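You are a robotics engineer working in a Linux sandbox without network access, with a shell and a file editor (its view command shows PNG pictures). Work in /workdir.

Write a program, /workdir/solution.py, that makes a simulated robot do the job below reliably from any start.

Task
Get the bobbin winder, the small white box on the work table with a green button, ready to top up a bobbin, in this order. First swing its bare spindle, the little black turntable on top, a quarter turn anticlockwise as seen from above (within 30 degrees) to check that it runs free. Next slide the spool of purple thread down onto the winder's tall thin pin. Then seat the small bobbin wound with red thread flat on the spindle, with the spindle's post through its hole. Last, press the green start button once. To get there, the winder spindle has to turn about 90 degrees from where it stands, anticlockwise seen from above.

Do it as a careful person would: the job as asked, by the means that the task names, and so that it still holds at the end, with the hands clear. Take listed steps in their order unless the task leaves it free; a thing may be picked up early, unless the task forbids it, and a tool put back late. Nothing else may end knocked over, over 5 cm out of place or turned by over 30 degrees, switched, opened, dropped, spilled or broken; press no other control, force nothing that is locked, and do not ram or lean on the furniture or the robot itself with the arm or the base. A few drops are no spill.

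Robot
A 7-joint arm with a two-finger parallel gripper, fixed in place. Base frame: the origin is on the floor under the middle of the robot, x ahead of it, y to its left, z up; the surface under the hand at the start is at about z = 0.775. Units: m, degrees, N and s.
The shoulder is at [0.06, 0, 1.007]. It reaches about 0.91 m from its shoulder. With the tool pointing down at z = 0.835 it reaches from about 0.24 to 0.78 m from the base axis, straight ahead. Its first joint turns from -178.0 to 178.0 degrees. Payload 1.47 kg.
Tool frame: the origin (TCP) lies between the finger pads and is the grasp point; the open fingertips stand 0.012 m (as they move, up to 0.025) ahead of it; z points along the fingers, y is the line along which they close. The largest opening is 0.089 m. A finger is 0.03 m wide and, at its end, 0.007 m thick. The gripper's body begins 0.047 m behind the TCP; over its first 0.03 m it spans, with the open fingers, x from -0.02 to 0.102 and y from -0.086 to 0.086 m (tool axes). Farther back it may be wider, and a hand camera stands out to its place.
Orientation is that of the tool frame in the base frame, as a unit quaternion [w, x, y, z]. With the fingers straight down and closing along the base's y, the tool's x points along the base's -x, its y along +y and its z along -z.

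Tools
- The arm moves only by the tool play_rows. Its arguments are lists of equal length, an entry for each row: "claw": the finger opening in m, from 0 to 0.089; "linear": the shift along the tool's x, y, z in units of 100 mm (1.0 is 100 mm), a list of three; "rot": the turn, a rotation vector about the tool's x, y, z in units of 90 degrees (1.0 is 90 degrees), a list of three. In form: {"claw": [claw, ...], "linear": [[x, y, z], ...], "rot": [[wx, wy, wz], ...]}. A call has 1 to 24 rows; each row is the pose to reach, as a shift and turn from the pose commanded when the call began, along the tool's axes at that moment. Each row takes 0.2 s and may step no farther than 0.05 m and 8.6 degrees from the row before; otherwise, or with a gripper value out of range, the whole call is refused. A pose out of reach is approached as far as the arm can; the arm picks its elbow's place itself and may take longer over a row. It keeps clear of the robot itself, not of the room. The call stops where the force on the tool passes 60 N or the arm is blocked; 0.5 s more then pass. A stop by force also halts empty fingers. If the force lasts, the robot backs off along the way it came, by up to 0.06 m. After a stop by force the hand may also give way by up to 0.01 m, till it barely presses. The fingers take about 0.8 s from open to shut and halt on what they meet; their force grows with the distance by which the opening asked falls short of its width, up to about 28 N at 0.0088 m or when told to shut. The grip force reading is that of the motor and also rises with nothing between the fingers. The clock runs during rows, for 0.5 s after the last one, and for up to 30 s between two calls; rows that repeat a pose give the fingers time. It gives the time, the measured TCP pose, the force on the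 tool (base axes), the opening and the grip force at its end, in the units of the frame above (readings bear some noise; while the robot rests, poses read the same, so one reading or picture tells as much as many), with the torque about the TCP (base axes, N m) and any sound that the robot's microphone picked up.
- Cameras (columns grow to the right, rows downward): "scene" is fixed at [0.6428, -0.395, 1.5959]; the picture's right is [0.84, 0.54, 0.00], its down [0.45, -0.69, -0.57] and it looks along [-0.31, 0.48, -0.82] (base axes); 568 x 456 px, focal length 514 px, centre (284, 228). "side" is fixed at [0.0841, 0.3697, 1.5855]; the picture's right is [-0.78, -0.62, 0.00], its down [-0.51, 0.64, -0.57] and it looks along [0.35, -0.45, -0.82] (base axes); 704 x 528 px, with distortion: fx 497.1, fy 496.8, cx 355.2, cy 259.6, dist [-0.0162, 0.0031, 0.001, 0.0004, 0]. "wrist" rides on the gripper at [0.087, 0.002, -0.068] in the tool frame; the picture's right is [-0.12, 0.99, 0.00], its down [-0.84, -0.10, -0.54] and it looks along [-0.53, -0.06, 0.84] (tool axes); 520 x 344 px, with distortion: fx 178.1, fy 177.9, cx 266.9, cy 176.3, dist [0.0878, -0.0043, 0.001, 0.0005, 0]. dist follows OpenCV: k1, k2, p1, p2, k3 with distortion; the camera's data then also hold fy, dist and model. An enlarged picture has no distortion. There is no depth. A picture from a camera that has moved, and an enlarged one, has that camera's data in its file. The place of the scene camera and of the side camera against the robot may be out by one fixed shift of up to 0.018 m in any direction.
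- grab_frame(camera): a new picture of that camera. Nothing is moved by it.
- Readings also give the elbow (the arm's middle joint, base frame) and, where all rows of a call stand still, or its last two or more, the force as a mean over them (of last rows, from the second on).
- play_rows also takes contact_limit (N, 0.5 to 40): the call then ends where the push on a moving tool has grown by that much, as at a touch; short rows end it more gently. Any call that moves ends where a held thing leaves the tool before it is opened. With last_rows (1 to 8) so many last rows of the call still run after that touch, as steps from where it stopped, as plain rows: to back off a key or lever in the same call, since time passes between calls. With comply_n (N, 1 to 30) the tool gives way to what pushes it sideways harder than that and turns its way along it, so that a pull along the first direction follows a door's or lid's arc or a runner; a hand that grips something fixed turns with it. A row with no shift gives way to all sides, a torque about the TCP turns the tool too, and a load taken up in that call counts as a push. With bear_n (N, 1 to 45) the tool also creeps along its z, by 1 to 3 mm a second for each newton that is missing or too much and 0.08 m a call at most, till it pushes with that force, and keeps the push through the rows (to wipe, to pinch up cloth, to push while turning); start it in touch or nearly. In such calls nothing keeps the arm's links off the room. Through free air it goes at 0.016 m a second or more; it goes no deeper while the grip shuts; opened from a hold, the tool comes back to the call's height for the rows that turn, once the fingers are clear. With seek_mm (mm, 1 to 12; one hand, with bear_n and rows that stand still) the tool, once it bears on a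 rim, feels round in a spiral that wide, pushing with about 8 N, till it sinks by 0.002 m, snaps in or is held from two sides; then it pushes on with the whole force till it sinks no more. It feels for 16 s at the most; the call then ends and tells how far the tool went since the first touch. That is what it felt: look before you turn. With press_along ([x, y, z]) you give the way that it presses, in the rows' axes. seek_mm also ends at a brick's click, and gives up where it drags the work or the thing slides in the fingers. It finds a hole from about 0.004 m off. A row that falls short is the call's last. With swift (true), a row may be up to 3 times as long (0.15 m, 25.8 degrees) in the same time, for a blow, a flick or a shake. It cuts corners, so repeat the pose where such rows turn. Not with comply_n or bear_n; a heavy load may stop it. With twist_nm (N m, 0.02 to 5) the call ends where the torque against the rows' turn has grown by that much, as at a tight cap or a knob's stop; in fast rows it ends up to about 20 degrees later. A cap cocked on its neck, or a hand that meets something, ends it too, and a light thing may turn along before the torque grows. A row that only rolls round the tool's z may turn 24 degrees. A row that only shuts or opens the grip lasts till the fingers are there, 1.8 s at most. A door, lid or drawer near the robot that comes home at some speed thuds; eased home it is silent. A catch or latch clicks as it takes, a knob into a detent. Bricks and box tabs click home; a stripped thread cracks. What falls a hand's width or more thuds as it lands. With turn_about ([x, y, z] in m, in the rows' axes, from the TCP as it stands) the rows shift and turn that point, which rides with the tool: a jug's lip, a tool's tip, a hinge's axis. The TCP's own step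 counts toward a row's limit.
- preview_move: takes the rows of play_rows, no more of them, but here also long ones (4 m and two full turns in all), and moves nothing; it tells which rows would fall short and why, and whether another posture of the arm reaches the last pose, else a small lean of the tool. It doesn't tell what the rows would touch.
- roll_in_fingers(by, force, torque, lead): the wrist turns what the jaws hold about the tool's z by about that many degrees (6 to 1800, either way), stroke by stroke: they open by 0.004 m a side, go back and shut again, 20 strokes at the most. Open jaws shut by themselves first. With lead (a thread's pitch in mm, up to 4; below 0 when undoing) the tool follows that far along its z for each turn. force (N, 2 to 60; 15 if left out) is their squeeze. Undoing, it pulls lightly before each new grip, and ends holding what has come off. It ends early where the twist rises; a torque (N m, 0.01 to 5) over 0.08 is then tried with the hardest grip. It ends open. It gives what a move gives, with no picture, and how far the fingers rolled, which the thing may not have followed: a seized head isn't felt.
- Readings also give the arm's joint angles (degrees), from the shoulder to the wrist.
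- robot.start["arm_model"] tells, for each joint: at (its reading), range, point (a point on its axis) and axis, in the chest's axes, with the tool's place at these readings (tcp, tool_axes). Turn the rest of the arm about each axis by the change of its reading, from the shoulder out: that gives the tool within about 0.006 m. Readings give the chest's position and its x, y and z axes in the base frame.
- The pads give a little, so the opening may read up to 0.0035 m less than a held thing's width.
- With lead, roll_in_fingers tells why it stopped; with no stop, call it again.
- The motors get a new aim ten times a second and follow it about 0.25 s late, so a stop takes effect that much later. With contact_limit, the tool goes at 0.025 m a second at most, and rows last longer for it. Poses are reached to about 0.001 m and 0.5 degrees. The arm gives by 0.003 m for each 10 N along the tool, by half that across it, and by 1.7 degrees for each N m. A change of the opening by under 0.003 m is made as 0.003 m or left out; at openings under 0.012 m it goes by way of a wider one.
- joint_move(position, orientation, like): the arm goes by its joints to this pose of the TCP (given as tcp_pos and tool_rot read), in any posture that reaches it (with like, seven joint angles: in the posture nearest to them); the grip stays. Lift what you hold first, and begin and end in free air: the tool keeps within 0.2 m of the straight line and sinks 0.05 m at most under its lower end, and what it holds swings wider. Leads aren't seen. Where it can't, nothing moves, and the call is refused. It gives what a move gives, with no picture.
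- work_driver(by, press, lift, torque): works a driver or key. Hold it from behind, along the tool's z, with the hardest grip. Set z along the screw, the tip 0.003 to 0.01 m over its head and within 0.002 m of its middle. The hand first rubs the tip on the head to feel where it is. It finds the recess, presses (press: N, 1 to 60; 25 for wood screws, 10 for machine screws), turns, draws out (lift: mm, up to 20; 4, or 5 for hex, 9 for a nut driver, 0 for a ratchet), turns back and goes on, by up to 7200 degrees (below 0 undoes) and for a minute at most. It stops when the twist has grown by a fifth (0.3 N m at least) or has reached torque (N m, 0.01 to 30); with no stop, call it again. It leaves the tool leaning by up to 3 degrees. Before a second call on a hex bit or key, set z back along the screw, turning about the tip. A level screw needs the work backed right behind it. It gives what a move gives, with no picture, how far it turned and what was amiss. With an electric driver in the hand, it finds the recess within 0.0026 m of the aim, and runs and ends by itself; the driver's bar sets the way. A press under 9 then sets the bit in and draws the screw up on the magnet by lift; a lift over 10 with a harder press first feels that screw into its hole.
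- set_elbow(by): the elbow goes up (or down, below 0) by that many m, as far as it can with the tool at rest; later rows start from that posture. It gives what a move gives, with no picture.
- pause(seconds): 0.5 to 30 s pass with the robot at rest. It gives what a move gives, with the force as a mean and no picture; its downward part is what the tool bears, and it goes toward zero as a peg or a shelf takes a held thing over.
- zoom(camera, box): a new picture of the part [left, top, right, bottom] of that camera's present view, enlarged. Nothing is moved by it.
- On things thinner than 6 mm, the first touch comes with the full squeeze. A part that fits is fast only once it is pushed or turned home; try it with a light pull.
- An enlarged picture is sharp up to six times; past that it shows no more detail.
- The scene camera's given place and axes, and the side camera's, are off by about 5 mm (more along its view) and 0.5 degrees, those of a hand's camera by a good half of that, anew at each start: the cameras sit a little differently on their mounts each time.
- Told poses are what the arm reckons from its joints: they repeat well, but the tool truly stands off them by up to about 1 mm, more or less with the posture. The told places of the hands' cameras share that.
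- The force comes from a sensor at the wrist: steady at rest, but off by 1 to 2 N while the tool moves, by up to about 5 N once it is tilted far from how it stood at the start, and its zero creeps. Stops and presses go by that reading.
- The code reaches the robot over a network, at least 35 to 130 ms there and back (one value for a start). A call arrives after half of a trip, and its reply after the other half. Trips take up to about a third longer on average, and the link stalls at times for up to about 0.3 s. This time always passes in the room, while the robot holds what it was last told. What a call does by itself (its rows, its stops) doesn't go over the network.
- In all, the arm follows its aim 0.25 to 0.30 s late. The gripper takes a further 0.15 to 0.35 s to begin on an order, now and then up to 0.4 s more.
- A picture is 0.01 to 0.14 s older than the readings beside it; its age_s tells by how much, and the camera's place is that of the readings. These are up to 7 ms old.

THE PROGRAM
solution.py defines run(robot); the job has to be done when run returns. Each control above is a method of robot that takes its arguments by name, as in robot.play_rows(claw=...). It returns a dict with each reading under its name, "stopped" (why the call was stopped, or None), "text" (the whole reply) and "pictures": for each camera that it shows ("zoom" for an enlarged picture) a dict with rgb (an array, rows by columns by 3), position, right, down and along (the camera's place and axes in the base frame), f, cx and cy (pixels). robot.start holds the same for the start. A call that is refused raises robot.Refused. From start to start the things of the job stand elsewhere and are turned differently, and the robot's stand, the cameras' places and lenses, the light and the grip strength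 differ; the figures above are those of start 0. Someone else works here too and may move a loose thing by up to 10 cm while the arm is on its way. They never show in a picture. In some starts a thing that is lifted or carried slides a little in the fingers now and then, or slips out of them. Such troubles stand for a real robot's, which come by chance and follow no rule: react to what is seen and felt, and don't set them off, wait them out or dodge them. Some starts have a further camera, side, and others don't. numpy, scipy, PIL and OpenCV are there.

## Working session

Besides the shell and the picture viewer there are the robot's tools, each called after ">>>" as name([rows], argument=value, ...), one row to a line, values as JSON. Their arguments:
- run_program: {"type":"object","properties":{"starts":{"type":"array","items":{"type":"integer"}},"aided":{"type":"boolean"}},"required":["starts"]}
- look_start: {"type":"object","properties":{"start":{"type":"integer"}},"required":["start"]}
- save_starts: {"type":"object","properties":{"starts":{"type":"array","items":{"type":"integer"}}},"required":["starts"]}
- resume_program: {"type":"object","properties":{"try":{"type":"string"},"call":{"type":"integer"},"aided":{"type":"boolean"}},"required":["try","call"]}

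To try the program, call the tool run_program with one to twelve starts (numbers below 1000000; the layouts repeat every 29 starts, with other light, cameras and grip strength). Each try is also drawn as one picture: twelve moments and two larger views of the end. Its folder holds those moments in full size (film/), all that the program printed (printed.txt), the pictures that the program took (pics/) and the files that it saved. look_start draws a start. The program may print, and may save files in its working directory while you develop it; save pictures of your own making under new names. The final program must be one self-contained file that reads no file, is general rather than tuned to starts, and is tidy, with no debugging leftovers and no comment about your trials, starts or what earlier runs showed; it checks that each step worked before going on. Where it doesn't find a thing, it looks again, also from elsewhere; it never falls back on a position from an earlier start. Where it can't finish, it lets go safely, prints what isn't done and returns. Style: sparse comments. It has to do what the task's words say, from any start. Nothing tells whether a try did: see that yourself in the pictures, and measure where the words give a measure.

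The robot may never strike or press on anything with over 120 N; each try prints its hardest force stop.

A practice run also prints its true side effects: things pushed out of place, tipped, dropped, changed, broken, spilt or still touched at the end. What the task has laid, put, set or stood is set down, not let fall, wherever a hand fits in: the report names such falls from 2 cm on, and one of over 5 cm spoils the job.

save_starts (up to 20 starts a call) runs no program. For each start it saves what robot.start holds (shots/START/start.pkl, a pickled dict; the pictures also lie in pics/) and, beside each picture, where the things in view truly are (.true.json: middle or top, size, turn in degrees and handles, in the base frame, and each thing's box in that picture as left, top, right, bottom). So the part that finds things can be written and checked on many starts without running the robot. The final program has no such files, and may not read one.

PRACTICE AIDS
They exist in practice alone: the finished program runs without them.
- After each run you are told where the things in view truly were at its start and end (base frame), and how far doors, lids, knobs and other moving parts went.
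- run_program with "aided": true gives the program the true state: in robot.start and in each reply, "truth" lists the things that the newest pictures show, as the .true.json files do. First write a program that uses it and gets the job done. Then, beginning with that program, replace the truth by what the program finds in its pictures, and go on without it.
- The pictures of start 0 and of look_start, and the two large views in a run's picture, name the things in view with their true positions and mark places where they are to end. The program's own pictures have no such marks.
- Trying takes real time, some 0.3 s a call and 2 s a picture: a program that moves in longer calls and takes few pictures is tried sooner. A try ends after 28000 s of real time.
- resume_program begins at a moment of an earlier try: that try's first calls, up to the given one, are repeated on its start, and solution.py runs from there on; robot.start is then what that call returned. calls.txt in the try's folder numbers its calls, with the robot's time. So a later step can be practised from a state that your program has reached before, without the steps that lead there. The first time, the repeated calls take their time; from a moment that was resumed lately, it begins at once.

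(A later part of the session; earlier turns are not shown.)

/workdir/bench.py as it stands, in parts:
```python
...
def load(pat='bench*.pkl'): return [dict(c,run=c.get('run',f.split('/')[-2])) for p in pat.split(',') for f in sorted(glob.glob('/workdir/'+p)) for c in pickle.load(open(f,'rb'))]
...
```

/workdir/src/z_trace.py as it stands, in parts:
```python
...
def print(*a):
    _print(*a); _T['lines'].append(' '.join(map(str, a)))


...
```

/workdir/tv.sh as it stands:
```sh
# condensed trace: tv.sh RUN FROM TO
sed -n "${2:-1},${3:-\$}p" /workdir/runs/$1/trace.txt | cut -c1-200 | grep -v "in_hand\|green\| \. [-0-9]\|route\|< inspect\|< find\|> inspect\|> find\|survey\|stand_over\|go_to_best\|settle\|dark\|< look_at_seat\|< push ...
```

```bash
cd /workdir && for r in 4 13; do n=$(grep -n "> line_up" runs/013_start$r/trace.txt | sed -n 2p | cut -d: -f1); sed -n "$n,\$p" runs/013_start$r/trace.txt | grep -v "green\|stand_over\|go_to\|dark" | cut -c1-170 | sed 's/ \+/ /g; s/Fix(.*= Held/Held/' | sed '/look_at_seat/,/press_on/d'; echo; done; grep -h "~ spindle" runs/013_start9/trace.txt
```

```text
 191 > line_up [638.8 -82.5 803. ] 0.0001925
 199 - settle [638.8 -82.5 803. ] [ 4.4 0. 27.4] 0.0001925 = None [0.19, -0.19, 0.11] 
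 200 - locate #69 red [638.6 -82.3 808.8] 0.008 = Fix(red [638.6 -82.4 808.9] tilt 0.0 m0.84 #69 err[ 0.6 0.6 -0.1]) 
 200 - in_hand Held([4.55, -0.0, 21.28] 0.2) y -0.07 
 200 - look_at_held = False Held([4.51, -0.0, 21.37] 0.2) 
 200 > push_down 0.8132 10
 201 . 0.0 [642.2 -79.5 830.2] [-0.4 -0.3 -0.7] 0.02 
 202 . -2.2 [643. -80.3 828. ] [-0.3 -0.3 -0.3] 0.02 
 203 ~ spindle 90.8 176.0 bobbin 20.0 [0.05, 0.01, -0.01]
 203 . -2.2 [643.1 -80.1 826. ] [ 0.3 -0.1 -0.5] 0.02 
 204 ~ spindle 90.5 176.0 bobbin 20.0 [0.05, 0.08, -0.02]
 204 . -2.2 [643.3 -80.1 825.8] [-1.2 0.2 2.4] 0.02 
 205 ~ spindle 90.4 176.0 bobbin 20.0 [0.0, -0.03, -0.01]
 205 . -2.2 [642.9 -79.7 825.2] [-0.3 0.3 4.1] 0.02 
 206 ~ spindle 90.3 176.0 bobbin 20.0 [-0.04, 0.0, -0.01]
 206 . -2.2 [643.2 -79.9 823.9] [-1.8 0.8 6.6] 0.02 
 207 ~ spindle 90.1 176.0 bobbin 20.0 [-0.05, 0.04, -0.02]
 207 . -2.2 [643.6 -79.8 823.1] [-3.3 1.2 8.7] 0.02 
 208 ~ spindle 89.3 176.0 bobbin 20.0 [-0.01, 0.02, -0.02]
 208 . -2.2 [643.1 -79.4 820.4] [-3.1 0.8 8.5] 0.02 
 209 . -2.2 [643.4 -79.6 818. ] [-4. 1.5 8.4] 0.02 
 210 ~ spindle 89.8 176.0 bobbin 20.0 [0.0, 0.07, -0.03]
 210 . -2.2 [643.7 -79.5 816.5] [-4. 1.6 8.6] 0.02 
 211 ~ spindle 89.9 176.0 bobbin 20.0 [-0.04, 0.11, -0.04]
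 211 . -2.2 [643.6 -79.8 815.1] [-5.2 1.9 10.6] 0.02 
 212 ~ spindle 89.8 176.0 bobbin 20.0 [-0.05, 0.14, -0.03]
 212 . -2.2 [643.6 -79.7 815.1] [-5.5 1.4 13.7] 0.02 
 213 ~ spindle 89.9 176.0 bobbin 20.0 [-0.05, 0.03, -0.02]
 213 . 4.3 [643.6 -79.7 815.1] [-1.6 0.8 7.1] 0.02 
 214 . 2.3 [643.6 -79.8 815.1] [-0.7 1.3 3.3] 0.02 
 215 ~ spindle 89.8 176.0 bobbin 20.0 [-0.06, -0.12, 0.0]
 215 . 1.2 [643.4 -79.7 815.2] [2.2 0.4 0.9] 0.02 
 215 < push_down = False 
 216 ~ spindle 89.9 176.0 bobbin 19.0 [0.03, -0.08, -0.01]
 216 . 0.0 [642.8 -80.1 814.1] [0.1 0.1 0.4] 0.0343 
 224 . 0.0 [639.3 -82.1 884.8] [-0.3 0.4 -0.2] 0.0 
 227 - settle [ 608.9 -125.6 820.5] [ 0. 0. 25.] 0.001 = None [0.33, 0.19, -0.14] 
 228 > push_down 0.8105 44 0.0012
 229 . 0.0 [ 609. -125.4 820.3] [-0.1 -0.2 -0.1] 0.0 
 230 . -1.2 [ 609. -125.3 819.2] [-0.2 0.1 -0.2] 0.0 
 231 . -1.2 [ 608.8 -125.3 818.2] [ 0. -0.1 -0.1] 0.0 
 232 . -1.2 [ 608.9 -125.4 817.1] [-0.3 0. -0. ] 0.0 
 233 . -1.2 [ 609. -125.3 815.6] [-0.3 0.4 0.1] 0.0 
 234 . -1.2 [ 608.8 -125.6 815. ] [-0.2 0.2 0.2] 0.0 
 235 ! play_rows None click [0.6091, -0.1256, 0.8132] [-0.4, 0.1, 0.8]
 235 . -1.2 [ 609.1 -125.6 813.2] [-0.4 0.2 0.7] 0.0 click
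 236 . -1.2 [ 609.1 -125.6 812.7] [-0.6 0.2 1.2] 0.0 
 237 . -1.2 [ 609.1 -125.6 812.7] [-1.7 0.4 3.6] 0.0 
 238 . -1.2 [ 609.1 -125.4 812.8] [-2.6 0.5 5.4] 0.0 
 238 < push_down = True 
 238 < press_on = True 
 243 . 0.0 [ 467.9 -91.3 1194.4] [-0.1 0.4 -0.4] 0.0888 
The winder is ready and started.
END calls 244 pictures 71

 189 > line_up [553.9 454.4 812.8] 0.0001925
 193 - settle [553.9 454.4 812.8] [ 8.5 0. 27. ] 0.0001925 = None [-0.13, 0.05, 0.56] 
 194 - locate #68 red [554.1 454.4 818.1] 0.008 = Fix(red [553.8 454.2 818.1] tilt 0.6 m0.82 #68 err[-0.2 0.2 0.1]) 
 194 - in_hand Held([8.76, 0.0, 21.1] -0.5) y 0.28 
 194 - look_at_held = False Held([8.63, 0.0, 21.08] -0.3) 
 194 > push_down 0.8228 10
 195 . 0.0 [554.4 462.9 839.3] [-0.1 0.1 1. ] 0.02 
 196 . -2.2 [554.4 462.8 837.4] [-0. -0. 0.9] 0.02 
 197 . -2.2 [554.5 462.9 836.4] [0.1 0. 2.6] 0.02 
 198 . -2.2 [554.5 463. 836.2] [-0.7 -0.7 5.6] 0.02 
 199 ~ spindle 89.9 -133.0 bobbin 26.0 [-0.07, 0.0, -0.01]
 199 . -2.2 [554.7 463.5 835.5] [-1.4 -1.2 7.8] 0.02 
 200 ~ spindle 90.0 -133.0 bobbin 26.0 [-0.07, 0.01, -0.01]
 200 . -2.2 [554.7 463.6 834.7] [-1.5 -1.1 9.3] 0.02 
 201 ~ spindle 89.8 -133.0 bobbin 26.0 [-0.13, 0.08, -0.02]
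 201 . -2.2 [554.8 463.7 834.3] [-2.4 -1.9 11.7] 0.02 
 202 ~ spindle 89.6 -133.0 bobbin 26.0 [-0.16, 0.07, -0.02]
 202 . -2.2 [555.1 464.1 833.7] [-3.2 -2.7 13.9] 0.02 
 203 ~ spindle 89.3 -133.0 bobbin 26.0 [-0.16, 0.12, -0.03]
 203 . -2.2 [555. 463.9 831.7] [-3.8 -3.2 14.7] 0.02 
 204 . -2.2 [554.9 463.8 829.2] [-3.6 -3.2 14.2] 0.02 
 205 . -2.2 [554.9 464.1 827.5] [-3.5 -3.2 14.1] 0.02 
 206 ~ spindle 88.8 -133.0 bobbin 26.0 [-0.18, 0.04, -0.03]
 206 . -2.2 [554.9 463.7 825.5] [-3.7 -3.3 14.6] 0.02 
 207 . -2.2 [554.9 463.7 825.5] [-4.9 -4.4 17.5] 0.02 
 208 . 4.9 [554.9 463.7 825.4] [-1.9 -1.6 11.1] 0.02 
 209 ~ spindle 88.9 -133.0 bobbin 26.0 [-0.03, -0.02, 0.01]
 209 . 3.0 [554.9 463.7 825.5] [0.1 0.1 6.9] 0.02 
 210 . 1.8 [554.9 463.6 825.5] [0.7 0.6 5.5] 0.02 
 211 . 1.3 [554.9 463.6 825.5] [1.9 1.8 2.8] 0.02 
 211 < push_down = False 
 212 ~ spindle 86.5 -133.0 bobbin 23.0 [0.02, 0.01, 0.01]
 212 . 0.0 [554.4 463.2 824.4] [0.5 0.4 1.4] 0.0341 
 218 - route Pose([554.2 454.4 894.7] h-77 l0.1) [Pose([561.2 429.1 894.7] h158 l0.0), Pose([568.2 403.8 855.3] h158 l0.0)] 0.1s
 220 . 0.0 [554.2 454.4 894.7] [-0.1 0.1 0.8] 0.0 
 225 - settle [568.2 403.8 830.3] [ 0. 0. 25.] 0.001 = None [-0.19, 0.0, 0.3] 
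 226 > push_down 0.8203 44 0.0012
 227 . 0.0 [568.6 404.2 830.1] [-0. -0. 0.7] 0.0 
 228 . -1.2 [568.5 404. 829.1] [-0.1 0.2 0.6] 0.0 
 229 . -1.2 [568.3 404. 827.8] [-0.2 0.1 0.8] 0.0 
 230 . -1.2 [568.4 404.1 826.9] [-0.2 0.1 0.8] 0.0 
 231 . -1.2 [568.5 404. 825.8] [-0.1 0. 0.9] 0.0 
 232 . -1.2 [568.6 404.3 825.2] [0.3 0.1 1.4] 0.0 
 233 . -1.2 [568.6 404.2 825.1] [-1. -1. 4.3] 0.0 
 234 . -1.2 [568.6 404.2 825.1] [-1.7 -1.7 5.9] 0.0 
 235 . -1.2 [568.6 404.3 825. ] [-2.4 -2.3 7.4] 0.0 
 236 . -1.2 [568.7 404.3 824.9] [-2.8 -2.7 8.6] 0.0 
 237 . -1.2 [568.4 404.3 824.5] [-3.4 -3.2 9.8] 0.0 
 238 . -1.2 [568.6 404.5 824.2] [-3.9 -3.7 11.2] 0.0 
 239 . -1.2 [568.6 404.4 824. ] [-3.3 -2.9 12. ] 0.0 
 240 . -1.2 [568.9 404.4 823.7] [-3.9 -3.5 13.3] 0.0 
 241 . -1.2 [568.9 404.4 823.3] [-4.6 -4.1 14.8] 0.0 
 242 ! play_rows None click [0.5686, 0.4044, 0.8232] [-5.2, -4.9, 16.1]
 242 . -1.2 [568.6 404.4 823.2] [-5.3 -4.7 16.3] 0.0 click
 242 < push_down = True 
 242 < press_on = True 
 247 . 0.0 [ 393. 275. 1210.5] [-0.1 -0.1 0.6] 0.0889 
The winder is ready and started.
END calls 248 pictures 70

   1  ~ spindle -0.0 -131.0 bobbin -14.0 [0.02, -0.02, -0.01]
  69  ~ spindle 0.8 -131.0 bobbin -14.0 [-0.01, 0.05, -0.01]
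  70  ~ spindle 90.6 -131.0 bobbin -14.0 [0.01, 0.03, -0.01]
 185    ~ spindle 90.7 -131.0 bobbin -28.0 [0.02, 0.06, -0.02]
 186    ~ spindle 88.6 -131.0 bobbin -28.0 [0.03, 0.05, -0.02]
 187    ~ spindle 88.5 -131.0 bobbin -28.0 [0.0, 0.05, -0.02]
 189    ~ spindle 90.6 -131.0 bobbin -28.0 [0.02, 0.1, -0.02]
 190    ~ spindle 92.0 -131.0 bobbin -28.0 [0.01, 0.07, -0.02]
 191    ~ spindle 92.1 -131.0 bobbin -28.0 [-0.02, 0.06, -0.03]
 192    ~ spindle 92.3 -131.0 bobbin -28.0 [-0.06, 0.06, -0.02]
 193    ~ spindle 92.4 -131.0 bobbin -28.0 [-0.01, 0.03, -0.02]
```

```bash
cd /workdir && for r in 4 7; do n=$(grep -n "> pick_up" runs/012_start$r/trace.txt | tail -1 | cut -d: -f1); sed -n "$n,\$p" runs/012_start$r/trace.txt | grep "go_to" | head -3| cut -c1-100; done; python3 - <<'E'
import pickle,numpy as np
L=pickle.load(open('runs/012_start4/log.pkl','rb'))
for e in L:
    if e[0]=='arm' and 194<e[1]<211: d=e[2]; print(e[1],d['tcp_pos'],d['tool_rot'],d.get('mean force'),d['moment'])
E
```

```text
 174   - go_to_best list924 = Opt(-0.95 Pose([519.7 -70.9 833.9] h-129 l0.0) w34) clear 1.64 j[-18  
 181    - go_to_best list84 = Opt(0.04 Pose([638.  -82.2 884.9] h-128 l0.0) w40) clear 4.25 j[-14  2
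 185   - go_to_best list21 = Opt(0.16 Pose([637.  -83.  847.3] h-143 l0.1) w34) clear 2.00 j[-14  29
 238   - go_to_best list924 = Opt(-0.92 Pose([533.3 -38.5 830.7] h-110 l0.0) w34) clear 1.69 j[-42  
 245    - go_to_best list84 = Opt(0.07 Pose([656.6 -25.9 881.3] h-122 l0.0) w40) clear 4.57 j[-27  3
 249   - go_to_best list21 = Opt(0.00 Pose([656.4 -25.8 844.1] h-123 l0.7) w34) clear 1.47 j[-27  36
195 [0.6371, -0.0831, 0.8299] [-0.001, -0.321, 0.947, 0.001] [-0.72, 0.08, -0.47] [0.0, -0.1, -0.02]
196 [0.6369, -0.0833, 0.828] [-0.001, -0.321, 0.947, 0.001] [-0.37, -0.24, -0.27] [0.04, -0.03, -0.01]
197 [0.6372, -0.0833, 0.8267] [0.0, -0.321, 0.947, 0.001] [-0.23, -0.06, 1.15] [0.02, -0.09, -0.02]
198 [0.6377, -0.0831, 0.8259] [-0.001, -0.321, 0.947, 0.001] [-1.06, 0.5, 3.79] [-0.01, -0.03, -0.01]
199 [0.6378, -0.0832, 0.8253] [0.001, -0.321, 0.947, -0.001] [-0.19, 0.34, 5.31] [0.03, -0.04, -0.01]
200 [0.6377, -0.083, 0.8242] [0.001, -0.321, 0.947, -0.001] [-1.18, 0.71, 7.56] [-0.02, 0.0, -0.01]
201 [0.6376, -0.0831, 0.8227] [0.001, -0.321, 0.947, -0.001] [-1.52, 0.38, 8.32] [0.05, 0.01, -0.01]
202 [0.6376, -0.083, 0.8204] [0.001, -0.321, 0.947, -0.001] [-1.27, 0.28, 8.09] [0.08, 0.07, -0.01]
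203 [0.6378, -0.0831, 0.818] [0.0, -0.321, 0.947, 0.0] [-2.36, 1.31, 8.3] [0.0, 0.03, -0.01]
204 [0.6377, -0.083, 0.816] [0.001, -0.321, 0.947, -0.001] [-1.73, 0.8, 8.2] [-0.03, 0.01, -0.01]
205 [0.6378, -0.0831, 0.8158] [0.001, -0.321, 0.947, 0.0] [-5.56, 1.75, 12.81] [-0.05, 0.04, -0.01]
206 [0.6377, -0.083, 0.8157] [0.001, -0.321, 0.947, -0.001] [-0.21, 0.36, 5.69] [-0.05, -0.06, 0.0]
207 [0.6377, -0.083, 0.8158] [0.001, -0.321, 0.947, -0.001] [2.0, 0.05, 2.34] [-0.06, -0.14, -0.01]
208 [0.6377, -0.0831, 0.8158] [0.0, -0.321, 0.947, 0.0] [1.82, 1.24, 1.81] [-0.03, -0.13, -0.01]
209 [0.6372, -0.0836, 0.8148] [0.0, -0.321, 0.947, 0.0] [0.69, 0.3, 0.29] [0.02, -0.02, -0.02]
210 [0.6368, -0.0827, 0.88] [0.001, -0.321, 0.947, 0.0] None [0.01, 0.04, -0.01]
```

```bash
cd /workdir && for r in 4 9 12 13 14; do grep -h "~ spindle" runs/013_start$r/trace.txt | awk '{printf "%s:%s ", $1, $4}'; echo; done; python3 - <<'E'
import pickle,numpy as np,glob
for r in sorted(glob.glob('runs/01[23]*')):
    L=[e for e in pickle.load(open(r+'/log.pkl','rb')) if e[0]=='arm']
    i=[k for k,e in enumerate(L) if .002<e[2]['grip_width']<.008][-1]
    print(r[5:],[L[k][2].get('mean force',L[k][2]['wrist_force']) for k in range(i-2,i+2)],np.round((np.array(L[i+1][2]['tcp_pos'])-L[i][2]['tcp_pos'])*1000,1))
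E
bash tv.sh 013_start14 | sed -n '/put_on red/,/press_start/p' | grep -v "~"
```

```text
1:-0.0 73:1.2 74:90.9 203:90.8 204:90.5 205:90.4 206:90.3 207:90.1 208:89.3 210:89.8 211:89.9 212:89.8 213:89.9 215:89.8 216:89.9 
1:-0.0 69:0.8 70:90.6 185:90.7 186:88.6 187:88.5 189:90.6 190:92.0 191:92.1 192:92.3 193:92.4 
1:-0.0 73:0.1 74:90.0 75:90.1 204:90.0 205:90.1 209:90.0 213:90.1 
1:-0.0 70:0.2 71:90.0 199:89.9 200:90.0 201:89.8 202:89.6 203:89.3 206:88.8 209:88.9 212:86.5 
1:-0.0 67:0.2 68:90.0 258:90.1 259:90.2 260:90.3 261:90.2 263:90.3 266:89.3 
012_start3 [[-0.44, 0.22, 0.05], [-0.5, 0.38, 0.03], [-0.5, -0.1, -0.3], [-0.37, -0.14, -0.33]] [0. 0. 0.]
012_start4 [[-0.41, 0.2, -0.31], [-0.32, 0.14, -0.26], [-0.1, -0.1, -0.2], [-0.19, -0.09, -0.13]] [0.  0.1 0. ]
012_start5 [[-0.18, 0.18, 0.01], [-0.13, 0.23, 0.11], [0.3, 0.6, 0.0], [0.25, 0.39, -0.1]] [ 0.  -0.1  0. ]
012_start6 [[0.1, 0.0, 0.3], [0.05, -0.08, 0.18], [0.1, -0.1, 0.1], [-0.05, 0.0, 0.09]] [0. 0. 0.]
012_start7 [[-0.08, -0.01, -0.19], [-0.17, -0.06, -0.09], [-0.1, -0.3, 0.0], [-0.02, -0.23, -0.01]] [0. 0. 0.]
012_start8 [[-0.06, -0.09, 0.19], [-0.01, -0.16, 0.19], [-0.2, 0.0, 0.3], [-0.07, -0.04, 0.18]] [ 0.   0.  -0.1]
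013_start12 [[0.03, 0.04, 0.22], [-0.1, -0.15, 0.18], [-1.6, -2.2, 0.9], [-0.04, -0.07, -0.04]] [0.  0.1 0. ]
013_start13 [[0.38, -0.03, 0.31], [0.57, -0.05, 0.44], [0.0, -0.4, 0.5], [0.3, -0.08, 0.44]] [0. 0. 0.]
013_start14 [[-0.6, 0.0, -0.2], [-0.6, 0.03, 0.48], [-0.7, 0.2, 2.2], [-0.33, -0.12, 0.35]] [ 0.5  0.  -0.5]
013_start4 [[-0.2, 0.18, -0.2], [-0.47, 0.31, -0.03], [0.0, -0.2, 0.0], [-0.02, -0.26, -0.08]] [0. 0. 0.]
013_start9 [[0.3, -0.2, 0.0], [-0.05, -0.15, 0.03], [0.2, -0.1, 0.0], [0.22, -0.13, -0.02]] [0. 0. 0.]
 141 > put_on red 0
 143 - locate #47 red [ 42.8 450.4 741.4] 0.02 = ([ 38.1 449. 744.6] tilt 0.5 m0.70 #47 err[-3.9 3. 2.6]) 
 168 - locate #58 red [ 38.2 448.9 744.6] 0.04 = ([ 41.4 445.8 741.4] tilt 0.2 m0.70 #58 err[-0.6 -0.2 -0.6]) 
 169 - locate #59 red [ 41.4 445.8 741.4] 0.008 = ([ 41.5 445.7 741.4] tilt 0.3 m0.83 #59 err[-0.5 -0.3 -0.6]) 
 169 > pick_up ([ 41.5 445.7 741.4] tilt 0.3 m0.83 #59 err[-0.5 -0.3 -0.6]) -71.69
 173 - locate #60 red [ 41.5 445.7 741.4] 0.008 = ([ 41.1 445.7 741.3] tilt 0.2 m0.84 #60 err[-0.9 -0.3 -0.7]) 
 177 - locate #61 red [ 41.1 445.7 741.3] 0.008 = ([ 41.1 445.6 741.3] tilt 0.2 m0.84 #61 err[-0.9 -0.4 -0.7]) 
 179 > slide_on 
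 181 ! play_rows stopped in row 8: the held thing left the tool; the commanded pose is now the measured one None [0.0951, 0.4476, 0.8053] [-0.6, 0.2, -0.1]
Trying to seat the bobbin: the red bobbin slipped out of the fingers.
 181 > recover 
 182 > put_on red 1
 184 - locate #63 red [ 68.3 447.6 741.4] 0.02 = None 
 186 - locate #65 red [ 43.5 452.6 741.4] 0.02 = ([ 62.4 442.2 761.9] tilt 0.3 m0.73 #65 err[-5.6 0.2 19.9]) 
 211 - locate #76 red [ 62.5 442.1 761.9] 0.04 = ([ 67.1 441.6 741.6] tilt 0.4 m0.66 #76 err[-0.9 -0.4 -0.4]) 
 212 - locate #77 red [ 67.1 441.6 741.6] 0.008 = ([ 67.2 441.5 741.6] tilt 0.2 m0.81 #77 err[-0.8 -0.5 -0.4]) 
 212 > pick_up ([ 67.2 441.5 741.6] tilt 0.2 m0.81 #77 err[-0.8 -0.5 -0.4]) -71.69
 216 - locate #78 red [ 67.2 441.5 741.6] 0.008 = ([ 67. 441.6 741.1] tilt 0.3 m0.84 #78 err[-1. -0.4 -0.9]) 
 219 - locate #79 red [ 67. 441.6 741.1] 0.008 = ([ 66.9 442. 741. ] tilt 0.3 m0.79 #79 err[-1.1 -0. -1. ]) 
 221 > slide_on 
 225 - see_winder #80 [517.1 480.7 785.8] 0.05 = True [508.41, 505.38, 782.78] 0.9967 49.27 pin -0.0000-0.0953j 
 226 - locate #81 red [508.1 507.5 857.2] 0.008 = ([508. 507.6 856.9] tilt 0.7 m0.78 #81 err[-1. 1.6 -1.1]) 
 226 - look_at_held = False Held([-0.63, 0.0, 21.91] -0.4) 
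 228 > line_up [508.4 505.4 796.8] 0.0001925
 236 - locate #82 red [508.7 505.4 802.7] 0.008 = ([508.5 505.4 804.8] tilt 2.0 m0.77 #82 err[-1.5 1.4 -1.2]) 
 236 - look_at_held = True Held([-0.61, 0.0, 19.84] -2.1) 
 238 - locate #83 red [508.8 505. 811.2] 0.008 = ([508.6 505.4 810.8] tilt 2.0 m0.75 #83 err[-1.4 1.4 -1.2]) 
 238 - look_at_held = False Held([-0.82, 0.0, 20.03] -2.0) 
 249 - locate #84 red [508.6 505.6 803.6] 0.008 = ([508.4 505.5 803.3] tilt 0.8 m0.78 #84 err[-0.6 1.5 -0.7]) 
 249 - look_at_held = False Held([-0.76, 0.0, 20.16] -2.0) 
 249 > push_down 0.8058 10
 267 > look_at_seat red
 268 - locate #85 red [508.4 505.4 788.7] 0.015 = ([508.6 505.5 788.5] tilt 0.9 m0.81 #85 err[-1.4 0.5 -0.5]) 
 268 > press_start 0
```

```bash
cd /workdir && ls && cat build.sh && wc -l src/*.py && cat src/a_vision.py
```

```text
bench.py
bench0.pkl
build.sh
d1.txt
d2.txt
dbg.py
dims.py
e1.py
e2.py
explib.py
held.py
last.pkl
mkbench.py
mont.py
one.py
pics
rep.py
runs
short.sh
shots
show.py
show2.py
solution.py
src
src_v1
start0
sub.py
t0.py
t1.py
t2.py
t3.py
t4.py
t5.py
t6.py
t7.py
t8.py
t9.py
tr.py
tv.sh
v0.py
cd /workdir; if [ "$1" = final ]; then cat src/a_vision.py src/b_motion.py src/c_job.py > solution.py; else cat src/a_vision.py src/b_motion.py src/c_job.py src/z_trace.py $1 > solution.py; fi; python3 -c "import solution" && wc -l solution.py
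  449 src/a_vision.py
  279 src/b_motion.py
  483 src/c_job.py
  145 src/z_trace.py
 1356 total
"""Ready the bobbin winder: turn its spindle, put on the spool, seat the bobbin, press start."""
import heapq
import itertools
from collections import namedtuple
from contextlib import suppress
from functools import cached_property

import cv2
import numpy as np
from scipy.ndimage import distance_transform_edt
from scipy.optimize import least_squares
from scipy.spatial import cKDTree
from scipy.spatial.transform import Rotation

UP = np.array([0.0, 0.0, 1.0])
norm = np.linalg.norm

# A part has coloured drums and plain flanges (radius, from, to) on one axis, and rings (radius, at) in its end faces.
Part = namedtuple("Part", "name colour least_match radius half drums flanges rings", defaults=((), ()))
SPOOL = Part("purple spool", "purple", 0.34, 0.0152, 0.027, ((0.014, -0.0218, 0.0222), (0.0125, -0.0238, 0.0238)),
             ((0.0145, 0.0238, 0.027), (0.01556, -0.027, -0.0238)), ((0.004, 0.027),))
BOBBIN = Part("red bobbin", "red", 0.5, 0.0102, 0.0059, ((0.00927, -0.00467, 0.00467),),
              ((0.01015, 0.00467, 0.0059), (0.01015, -0.0059, -0.00467)),
              ((0.00305, 0.0059), (0.00683, 0.0059), (0.00764, 0.0059), (0.00933, 0.00467)))
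DISC = Part("spindle", "dark", 0.68, 0.012, 0.0, ((0.01187, -0.002, 0.0),))
BUTTON = Part("start button", "green", 0.55, 0.009, 0.0, ((0.00865, -0.005, 0.0),))

# Heights on the winder count from the top of the spindle's disc.
FOOT, DECK, BUTTON_TOP, POST_TOP, PIN_TOP = -0.0473, -0.0023, 0.003, 0.011, 0.0432
BUTTON_PLACE, PIN_PLACE = -0.027 - 0.045j, -0.095j
PIN_RADIUS = 0.0025
ROUGH_TABLE_HEIGHT = 0.775


class Failed(Exception):
    """A step cannot be done."""


class Cramped(Failed):
    """The hand has no room."""


class Hopeless(Failed):
    """Trying again would not help."""


def unit(v):
    return v / np.maximum(norm(v, axis=-1, keepdims=True), 1e-12)


def wrap(degrees):
    return (degrees + 180.0) % 360.0 - 180.0


def bearing(v):
    return np.degrees(np.arctan2(v[1], v[0]))


def towards(degrees):
    return np.array([np.cos(np.radians(degrees)), np.sin(np.radians(degrees)), 0.0])


def apart(a, b):
    """Distance as seen from above."""
    return norm((a - b)[..., :2], axis=-1)


def frame_about(axis):
    x = unit(np.cross(np.eye(3)[np.argmin(np.abs(axis))], axis))
    return np.stack([x, np.cross(axis, x), axis], axis=1)


# ---------------------------------------------------------------- seeing

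class Fix(namedtuple("Fix", "part centre axis view match")):
    """Where one view shows a part."""

    @property
    def tilt(self):
        return np.degrees(np.arccos(min(1.0, abs(self.axis[2]))))

    @property
    def floor(self):
        cos, sin, _ = towards(self.tilt)
        return self.centre[2] - self.part.half * cos - self.part.radius * sin

    def at_height(self, z):
        return self.view.meet(self.view.project(self.centre), z * UP)


class View:
    """A picture without distortion, with the pose of its camera."""

    def __init__(self, picture, cast=0.0):
        self.rgb = np.ascontiguousarray(picture["rgb"])
        self.cast = cast
        self.pos = np.array(picture["position"], float)
        self.rot = np.stack([picture["right"], picture["down"], picture["along"]], axis=1).astype(float)
        self.f = picture["f"]
        self.lens = np.array([[self.f, 0, picture["cx"] - 0.5],
                              [0, picture.get("fy", self.f), picture["cy"] - 0.5], [0, 0, 1]])
        self.size = self.rgb.shape[1::-1]
        self.dist = np.array(picture.get("dist", np.zeros(5)), float)
        if self.dist.any():
            maps = cv2.initUndistortRectifyMap(self.lens, self.dist, None, self.lens, self.size, cv2.CV_32FC1)
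            self.rgb = cv2.remap(np.maximum(self.rgb, 1), *maps, cv2.INTER_LINEAR)
        self.smooth = cv2.GaussianBlur(self.rgb.astype(np.float32), (0, 0), 0.9)

    def remount(self, tool, mount):
        """Shift and turn the camera by mount, given in the tool's axes."""
        self.pos = self.pos + tool @ mount[:3]
        self.rot = Rotation.from_rotvec(tool @ mount[3:]).as_matrix() @ self.rot

    def project(self, points):
        seen = (points - self.pos) @ self.rot @ self.lens.T
        return seen[..., :2] / seen[..., 2:]

    def rays(self, pixels):
        flat = (pixels - self.lens[:2, 2]) / np.diag(self.lens)[:2]
        return np.concatenate([flat, np.ones_like(flat[..., :1])], axis=-1) @ self.rot.T

    def meet(self, pixels, point, normal=UP):
        """Where the pixels' rays meet the plane through point."""
        rays = self.rays(pixels)
        return self.pos + rays * np.expand_dims((point - self.pos) @ normal / (rays @ normal), -1)

    def scale(self, point):
        """Pixels for each metre at that point."""
        return self.f / ((point - self.pos) @ self.rot[:, 2])

    def sample(self, pixels):
        pixels = pixels.astype(np.float32)
        return cv2.remap(self.smooth, pixels[..., 0], pixels[..., 1], cv2.INTER_LINEAR,
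                         borderMode=cv2.BORDER_REPLICATE)

    @cached_property
    def edge_maps(self):
        """For twelve directions and each pixel: the place and strength of the nearest edge that faces that way."""
        levels = np.sqrt(self.smooth + 5)
        slope = np.sqrt(((cv2.Sobel(levels, -1, 1, 0) + 1j * cv2.Sobel(levels, -1, 0, 1)) ** 2).sum(axis=2))
        peak, across = np.abs(slope), unit(np.stack([slope.real, slope.imag], axis=-1))
        grid = np.stack(np.meshgrid(*map(np.arange, self.size)), axis=-1)
        before, after = (cv2.remap(peak, np.float32(grid + side * across), None, cv2.INTER_LINEAR) for side in (-1, 1))
        offset = (after - before) / np.maximum(4 * peak - 2 * before - 2 * after, 1e-6)
        strength = np.minimum(peak / (6 * np.median(peak) + 0.8), 1.0)
        edges = np.float32(np.dstack([grid + across * offset[..., None], strength]))
        crest = (peak > before) & (peak >= after) & (strength > 0.35)
        masks = [crest & (np.abs(across @ towards(angle)[:2]) > 0.93) for angle in range(0, 180, 15)]
        return np.array([(edges * mask[..., None])[tuple(distance_transform_edt(~mask, None, False, True))]
                         for mask in masks])

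    def nearest_edges(self, pixels, across):
        """The way from each pixel to the nearest edge that faces across, and that edge's strength."""
        column, row = np.moveaxis(np.clip(np.round(pixels), 0, np.array(self.size) - 1).astype(int), -1, 0)
        found = self.edge_maps[np.round(bearing(across.T) / 15).astype(int) % 12, row, column]
        return found[..., :2] - pixels, found[..., 2]

    def tint(self, colour, rgb=None):
        """How strongly pixels show the colour; over 1 they count as having it."""
        r, g, b = np.moveaxis(np.log((self.smooth if rgb is None else rgb) + 10.0) - self.cast, -1, 0)
        if colour == "purple":
            return np.minimum.reduce([(r - g) / 0.09, (b - g) / 0.22, (b - r + 0.3) / 0.2])
        if colour == "red":
            return np.minimum((r - g) / 0.38, (r - b) / 0.3)
        if colour == "green":
            return np.minimum((g - r) / 0.18, (g - b) / 0.07)
        return (np.log(np.median(self.smooth[::4, ::4]) + 10.0) - g - np.abs(g - r)) / 0.7


def colour_cast(picture):
    logs = np.log(picture["rgb"][::3, ::3].reshape(-1, 3) + 10.0)
    light = logs.mean(axis=1, keepdims=True)
    return np.median((logs - light)[light[:, 0] > np.median(light)], axis=0)


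def blobs(mask):
    """The pixels of each connected patch."""
    count, labels, stats, _ = cv2.connectedComponentsWithStats(mask.astype(np.uint8))
    for label in range(1, count):
        left, top, width, height, area = stats[label]
        if area > 2:
            yield np.argwhere(labels[top:top + height, left:left + width] == label)[:, ::-1] + [left, top]


def first_drum(part, eye, rays):
    """Which drum or flange each ray meets first (or their count), and how far on; in the part's own axes."""
    a = (rays[:, :2] ** 2).sum(axis=1) + 1e-15
    b = rays[:, :2] @ eye[:2]
    entries = []
    for radius, low, high in part.drums + part.flanges:
        square = b * b - a * (eye[:2] @ eye[:2] - radius ** 2)
        root = np.sqrt(np.abs(square))
        ends = (np.array([[low], [high]]) - eye[2]) / (rays[:, 2] + 1e-15)
        enter, leave = np.maximum((-b - root) / a, ends.min(axis=0)), np.minimum((root - b) / a, ends.max(axis=0))
        entries.append(np.where((square > 0) & (enter < leave), enter, np.inf))
    entries.append(np.full(len(rays), 1e9))
    return np.argmin(entries, axis=0), np.min(entries, axis=0)


def circle(radius, z, count=64):
    """Points and tangents."""
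    ring = np.array([towards(angle) for angle in np.linspace(0, 360, count, endpoint=False)])
    return ring * radius + UP * z, np.cross(UP, ring)


def outline(part, eye):
    """Points, normals and weights of the edges in view, and which of them bound the colour; in the part's axes."""
    lines = []
    for radius, low, high in part.drums + part.flanges:
        heights = np.arange(low + 0.0007, high - 0.0005, 0.0015)[:, None]
        graze = np.degrees(np.arccos(radius / max(radius, norm(eye[:2]))))
        lines += [circle(radius, z) for z in (low, high)]
        lines += [(towards(bearing(eye) + side) * radius + UP * heights, UP + 0 * heights) for side in (-graze, graze)]
    solid = sum(len(line[0]) for line in lines)
    if abs(eye[2]) - part.half > 0.25 * norm(eye[:2]):
        lines += [circle(radius, np.copysign(z, eye[2]), 48) for radius, z in part.rings]
    points, tangents = map(np.concatenate, zip(*lines))
    normals = unit(np.cross(tangents, points - eye))
    one, other = (first_drum(part, eye, points + normals * step - eye)[0] for step in (1e-4, -1e-4))
    ring = np.arange(len(points)) >= solid
    coloured_sides = np.where(ring, 0, (one < len(part.drums)).astype(int) + (other < len(part.drums)))
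    normals[one < len(part.drums)] *= -1
    seen = ring | ((first_drum(part, eye, points - eye)[1] > 1 - 1e-4 / norm(eye)) & (coloured_sides < 2))
    return points[seen], normals[seen], np.where((one == other) & ~ring, 0.3, 1.0)[seen], coloured_sides[seen] == 1


def align(fix, spread):
    """Let many poses round the fix slide onto the picture's edges and take the best; size gives the range."""
    part, centre, axis, view, _ = fix
    frame, scale = frame_about(axis), view.scale(centre)
    points, normals, weights, border = outline(part, (view.pos - centre) @ frame)
    if border.sum() < 10 or not 100 < scale < 40000:
        return None
    points, normals = points @ frame.T, normals @ frame.T
    shifts = (frame_about(unit(centre - view.pos)) * [0.15 * part.radius, 0.15 * part.radius, 0.1 * view.f / scale]).T
    turns = frame.T[:2] * (0.12 if part.half else 0.0)
    pixels = view.project(centre + points)
    *modes, across = ((view.project(centre + points + 1e-4 * motion) - pixels) / 1e-4
                      for motion in (*shifts, *np.cross(turns[:, None], points), normals))
    modes, across = np.array(modes), unit(across)
    slopes = (modes * across).sum(axis=2)
    poses = np.random.default_rng(0).normal(0, spread, (1 + int(200 * spread), 5))
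    poses[0] = 0
    grain = max(0.00022 * scale, 0.7)
    for width in grain * np.geomspace(2 + 3 * spread, 1.5, 7):
        moved = pixels + np.tensordot(poses, modes, 1)
        gaps, strength = view.nearest_edges(moved, across)
        misses = (gaps * across).sum(axis=2)
        squares = 0.8 * misses ** 2 + 0.2 * (gaps ** 2).sum(axis=2)
        weighted = slopes * (weights * strength / (1 + squares / width ** 2) ** 2)[:, None]
        poses += np.linalg.solve(weighted @ slopes.T + np.eye(5), weighted @ misses[..., None])[..., 0]
    inside, outside = (np.clip(view.tint(part.colour, view.sample((moved + side * across)[:, border])), 0, 1)
                       for side in (-2.5 * grain, 2.5 * grain))
    match = strength * np.exp(-0.5 * squares / grain ** 2) @ weights / weights.sum()
    match = 0.75 * match + 0.25 * (inside - outside).mean(axis=1)
    best = poses[match.argmax()]
    return Fix(part, centre + best[:3] @ shifts, unit(axis + np.cross(best[3:] @ turns, axis)), view, match.max())


def fit_patch(view, part, pixels, middle, axes, normal):
    """The pose in which the part's colour covers these pixels, or None. Of the axes, the first is the likeliest."""
    either_end = axes is None and part.half
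    axes = axes or [UP] + [towards(angle) for angle in range(0, 180, 15) if either_end]
    extent = 2.2 * np.hypot(part.radius, part.half) * view.scale(middle)
    steps = np.linspace(-extent, extent, 96)
    grid = np.stack(np.meshgrid(steps, steps), axis=-1).reshape(-1, 2) + pixels.mean(axis=0)
    seen, rays = cKDTree(pixels).query(grid, distance_upper_bound=0.75)[0] < 1, view.rays(grid)

    def draw(fix):
        frame = frame_about(fix.axis)
        return first_drum(part, (view.pos - fix.centre) @ frame, rays @ frame)[0] < len(part.drums)

    def overlap(fix):
        drawn = draw(fix)
        return (drawn & seen).sum() / (1 + drawn.sum() + 2 * (seen & ~drawn).sum())

    def centred(axis):
        fix = Fix(part, middle, axis, view, 0.0)
        for _ in range(3):
            drawn = draw(fix)
            if drawn.any():
                fix = fix._replace(centre=fix.centre + middle - view.meet(grid[drawn].mean(axis=0), middle, normal))
        return fix

    fixes = [centred(axes[0])] + sorted(map(centred, axes[1:]), key=overlap)[-3:]
    for spread in (1.2, 1.0, 0.6, 0.5, 0.2, 0.0):
        fixes += [fix._replace(axis=-fix.axis) for fix in fixes if either_end and spread in (1.0, 0.5)]
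        fixes = sorted(filter(None, (align(fix, spread) for fix in fixes)),
                       key=lambda fix: -fix.match - 0.025 * fix.axis @ axes[0])[:3]
    return next((fix for fix in fixes if fix.match > part.least_match and overlap(fix) > 0.25), None)


def locate(view, part, near, within, axes=None, normal=UP, depth=0.06):
    """Find the part within that distance of near, and about as far away as the plane through near."""
    tint, reach = view.tint(part.colour), within + part.radius + part.half
    for level in (1.0, 0.6):
        patches = [(view.meet(pixels.mean(axis=0), near, normal), pixels) for pixels in blobs(tint > level)]
        patches = [(middle, pixels) for middle, pixels in patches
                   if norm(middle - near) < reach and 0.012 < patch_size(view, part, pixels, middle) < 2.6]
        for middle, pixels in sorted(patches, key=lambda patch: (norm(patch[0] - near) + 0.02) / len(patch[1]))[:5]:
            fix = fit_patch(view, part, pixels, middle, axes, normal)
            if fix and abs((fix.centre - near) @ normal) < depth + 0.03 * norm(middle - view.pos):
                return fix
    return None


def patch_size(view, part, pixels, place):
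    return len(pixels) / view.scale(place) ** 2 / (4 * part.radius * (part.half or part.radius))


def likely_places(view, part, height):
    """Lone patches of the part's colour and size in a wide view, the likeliest first."""
    tint = view.tint(part.colour, view.rgb)
    mask = view.tint(part.colour) > 0.6
    places = []
    for pixels in blobs(mask):
        place = view.meet(pixels.mean(axis=0), height * UP)
        if view.scale(place) < 0 or not 0.2 < norm(place[:2]) < 0.95:
            continue
        size = patch_size(view, part, pixels, place)
        left, top = np.maximum(pixels.mean(axis=0) - 0.03 * view.scale(place), 0).astype(int)
        side = int(0.06 * view.scale(place)) + 1
        alone = len(pixels) / max(len(pixels), mask[top:top + side, left:left + side].sum())
        strength = min(1.5, np.percentile(tint[pixels[:, 1], pixels[:, 0]], 80))
        if 0.08 < size < 2.6:
            places.append((alone * strength * min(1.0, size / 0.5, 1.3 / size), place))
    return [place for score, place in sorted(places, key=lambda item: -item[0]) if score > 0.1]


def locate_pin(views, foot):
    """Where, round foot, the views show both flanks of an upright pin; None if they don't."""
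    steps = np.arange(-0.005, 0.0051, 0.0002)
    places = foot + np.stack(np.meshgrid(steps, steps, [0.0]), axis=-1).reshape(-1, 3)
    heights = np.linspace(0.004, PIN_TOP - DECK - 0.003, 40)[:, None] * UP
    flanks = []
    for view, side in itertools.product(views, (-1, 1)):
        out = side * unit(np.cross(UP, foot - view.pos))
        inner, outer = (view.sample(view.project(places[:, None] + heights + out * (PIN_RADIUS + step)))
                        for step in (-0.0004, 0.0003))
        flanks.append(np.minimum(np.abs(np.log((inner + 10) / (outer + 10))).mean(axis=2), 0.15).mean(axis=1))
    contrast = np.exp(np.log(np.array(flanks) + 1e-4).mean(axis=0))
    if contrast.max() < 2.5 * np.median(contrast):
        return None
    return places[contrast > 0.9 * contrast.max()].mean(axis=0)


def solve_mount(fixes, tools):
    """From views of one point, how the hand camera sits off its told pose, and the point."""
    def misses(x):
        out = [x[3:6] / 0.003, x[6:9] / 0.005, x[9:] / 0.02]
        for fix, tool in zip(fixes, tools):
            sight = Rotation.from_rotvec(tool @ x[6:9]).apply(fix.centre - fix.view.pos) * (1 + x[9])
            miss = fix.view.pos + tool @ x[3:6] + sight - x[:3]
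            out.append(miss @ frame_about(unit(sight)) / [0.0002, 0.0002, 0.025 * sight @ sight])
        return np.concatenate(out)

    start = least_squares(misses, np.concatenate([fixes[0].centre, np.zeros(7)])).x
    solved = least_squares(misses, start, loss="soft_l1", f_scale=1.5).x
    return solved[3:9], solved[:3]


def sweep_heights(ref, others, table, lowest):
    """Plane-sweep stereo: the points in space that make the edges of the view ref."""
    def warp(image, view, z):
        plane = np.eye(3) + np.outer(ref.pos - view.pos, UP) / (z - ref.pos[2])
        return cv2.warpPerspective(image, view.lens @ view.rot.T @ plane @ ref.rot @ np.linalg.inv(ref.lens),
                                   ref.size, flags=cv2.INTER_LINEAR | cv2.WARP_INVERSE_MAP)

    def levels(view, gain=0.0):
        inside = cv2.erode(view.rgb.max(axis=2), np.ones((7, 7), np.uint8)) > 0
        logs = np.clip(80 * np.log(view.smooth / 20 + 1) + 25 + gain, 1, 255)
        return (logs * (inside | ~view.dist.any())[..., None]).astype(np.uint8)

    base, images = levels(ref), []
    for view in others:
        laid = warp(levels(view), view, table)
        shared = (laid[..., 0] > 20) & (base[..., 0] > 20)
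        images.append(levels(view, np.median(base[shared] - laid[shared].astype(float), axis=0) if shared.any() else 0))
    baseline = np.median([norm(view.pos - ref.pos) for view in others])
    heights = ref.pos[2] - 1 / np.arange(1 / (ref.pos[2] - lowest), 1 / 0.19, 0.8 / (ref.f * baseline))
    slope = cv2.morphologyEx(base, cv2.MORPH_GRADIENT, np.ones((3, 3), np.uint8)).max(axis=2)
    edge = (slope > 6) & (cv2.erode(base[..., 0], np.ones((5, 5), np.uint8), borderValue=0) > 0)
    costs = []
    for z in heights:
        each = [cv2.blur(np.minimum(cv2.transform(cv2.absdiff(warp(image, view, z), base), np.ones((1, 3))), 60) * 4,
                         (5, 5))[edge] for image, view in zip(images, others)]
        costs.append(np.sum(each, axis=0, dtype=np.int16) - np.max(each, axis=0))
    costs = np.array(costs)
    best, least = costs.argmin(axis=0), costs.min(axis=0)
    rival = np.where(np.abs(np.arange(len(heights))[:, None] - best) > 5, costs, 999).min(axis=0)
    sure = (rival > 1.2 * least + 18) & (least < 260) & (best > 0) & (best < len(heights) - 1)
    below, above = (costs[np.clip(best + k, 0, len(costs) - 1), np.arange(len(best))] - least for k in (-1, 1))
    planes = np.full(edge.shape, -99, np.int16)
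    planes[edge] = np.where(sure, np.round(8 * best + 4 * (below - above) / (below + above + 1e-6)), -99)
    cv2.filterSpeckles(planes, -99, 8, 10)
    rays = ref.rays(np.argwhere(planes >= 0)[:, ::-1].astype(float))
    z = np.interp(planes[planes >= 0] / 8, np.arange(len(heights)), heights)
    return ref.pos + rays * ((z - ref.pos[2]) / rays[:, 2])[:, None]


def stereo_points(views, table, lowest):
    """The points on which at least two of the views' sweeps agree."""
    clouds = [sweep_heights(ref, [view for view in views if view is not ref], table, lowest) for ref in views]
    pixel = (views[0].pos[2] - table) / views[0].f * np.array([1.5, 1.5, 4.0])
    trees = [cKDTree(cloud / pixel) for cloud in clouds]
    points = np.concatenate(clouds)
    votes = sum(np.isfinite(tree.query(points / pixel, distance_upper_bound=1.0)[0]).astype(int) for tree in trees)
    return points[votes >= 3]


class Eyes:
    """The robot's cameras."""

    def __init__(self, robot, arm):
        self.robot, self.arm = robot, arm
        self.first = {name: View(picture, colour_cast(picture)) for name, picture in robot.start["pictures"].items()}
        self.names = sorted(self.first, key=lambda name: name == "wrist")
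        self.first_tool = arm.pos, arm.rot
        self.lens_place = (self.first["wrist"].pos - arm.pos) @ arm.rot
        self.mount = np.zeros(6)

    def view(self, camera, picture):
        view = View(picture, self.first[camera].cast)
        if camera == "wrist":
            view.remount(self.arm.rot, self.mount)
        return view

    def whole(self, camera="wrist"):
        return self.view(camera, self.robot.grab_frame(camera=camera)["pictures"][camera])

    def close_up(self, point, radius, camera="wrist"):
        """An enlarged view of that much round the point, or None if it is out of the picture."""
        first = self.first[camera]
        if camera == "wrist":
            point = self.first_tool[0] + self.first_tool[1] @ ((point - self.arm.pos) @ self.arm.rot)
        seen = (point - first.pos) @ first.rot
        if seen[2] < 0.45 * norm(seen):
            return None
        middle = cv2.projectPoints(seen[None], np.zeros(3), np.zeros(3), first.lens, first.dist)[0].ravel()
        if (middle < 0).any() or (middle > first.size).any():
            return None
        half = np.array(first.size) * np.clip(radius * first.f / seen[2] / first.size[1], 1 / 12, 0.45)
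        middle = np.clip(middle, half, first.size - half)
        box = [int(round(edge)) for edge in (*(middle - half), *(middle + half))]
        return self.view(camera, self.robot.zoom(camera=camera, box=box)["pictures"]["zoom"])

    def look_for(self, part, near, within, camera="wrist", **options):
        view = self.close_up(near, within + 1.6 * np.hypot(part.radius, part.half), camera)
        return view and locate(view, part, near, within, **options)
```

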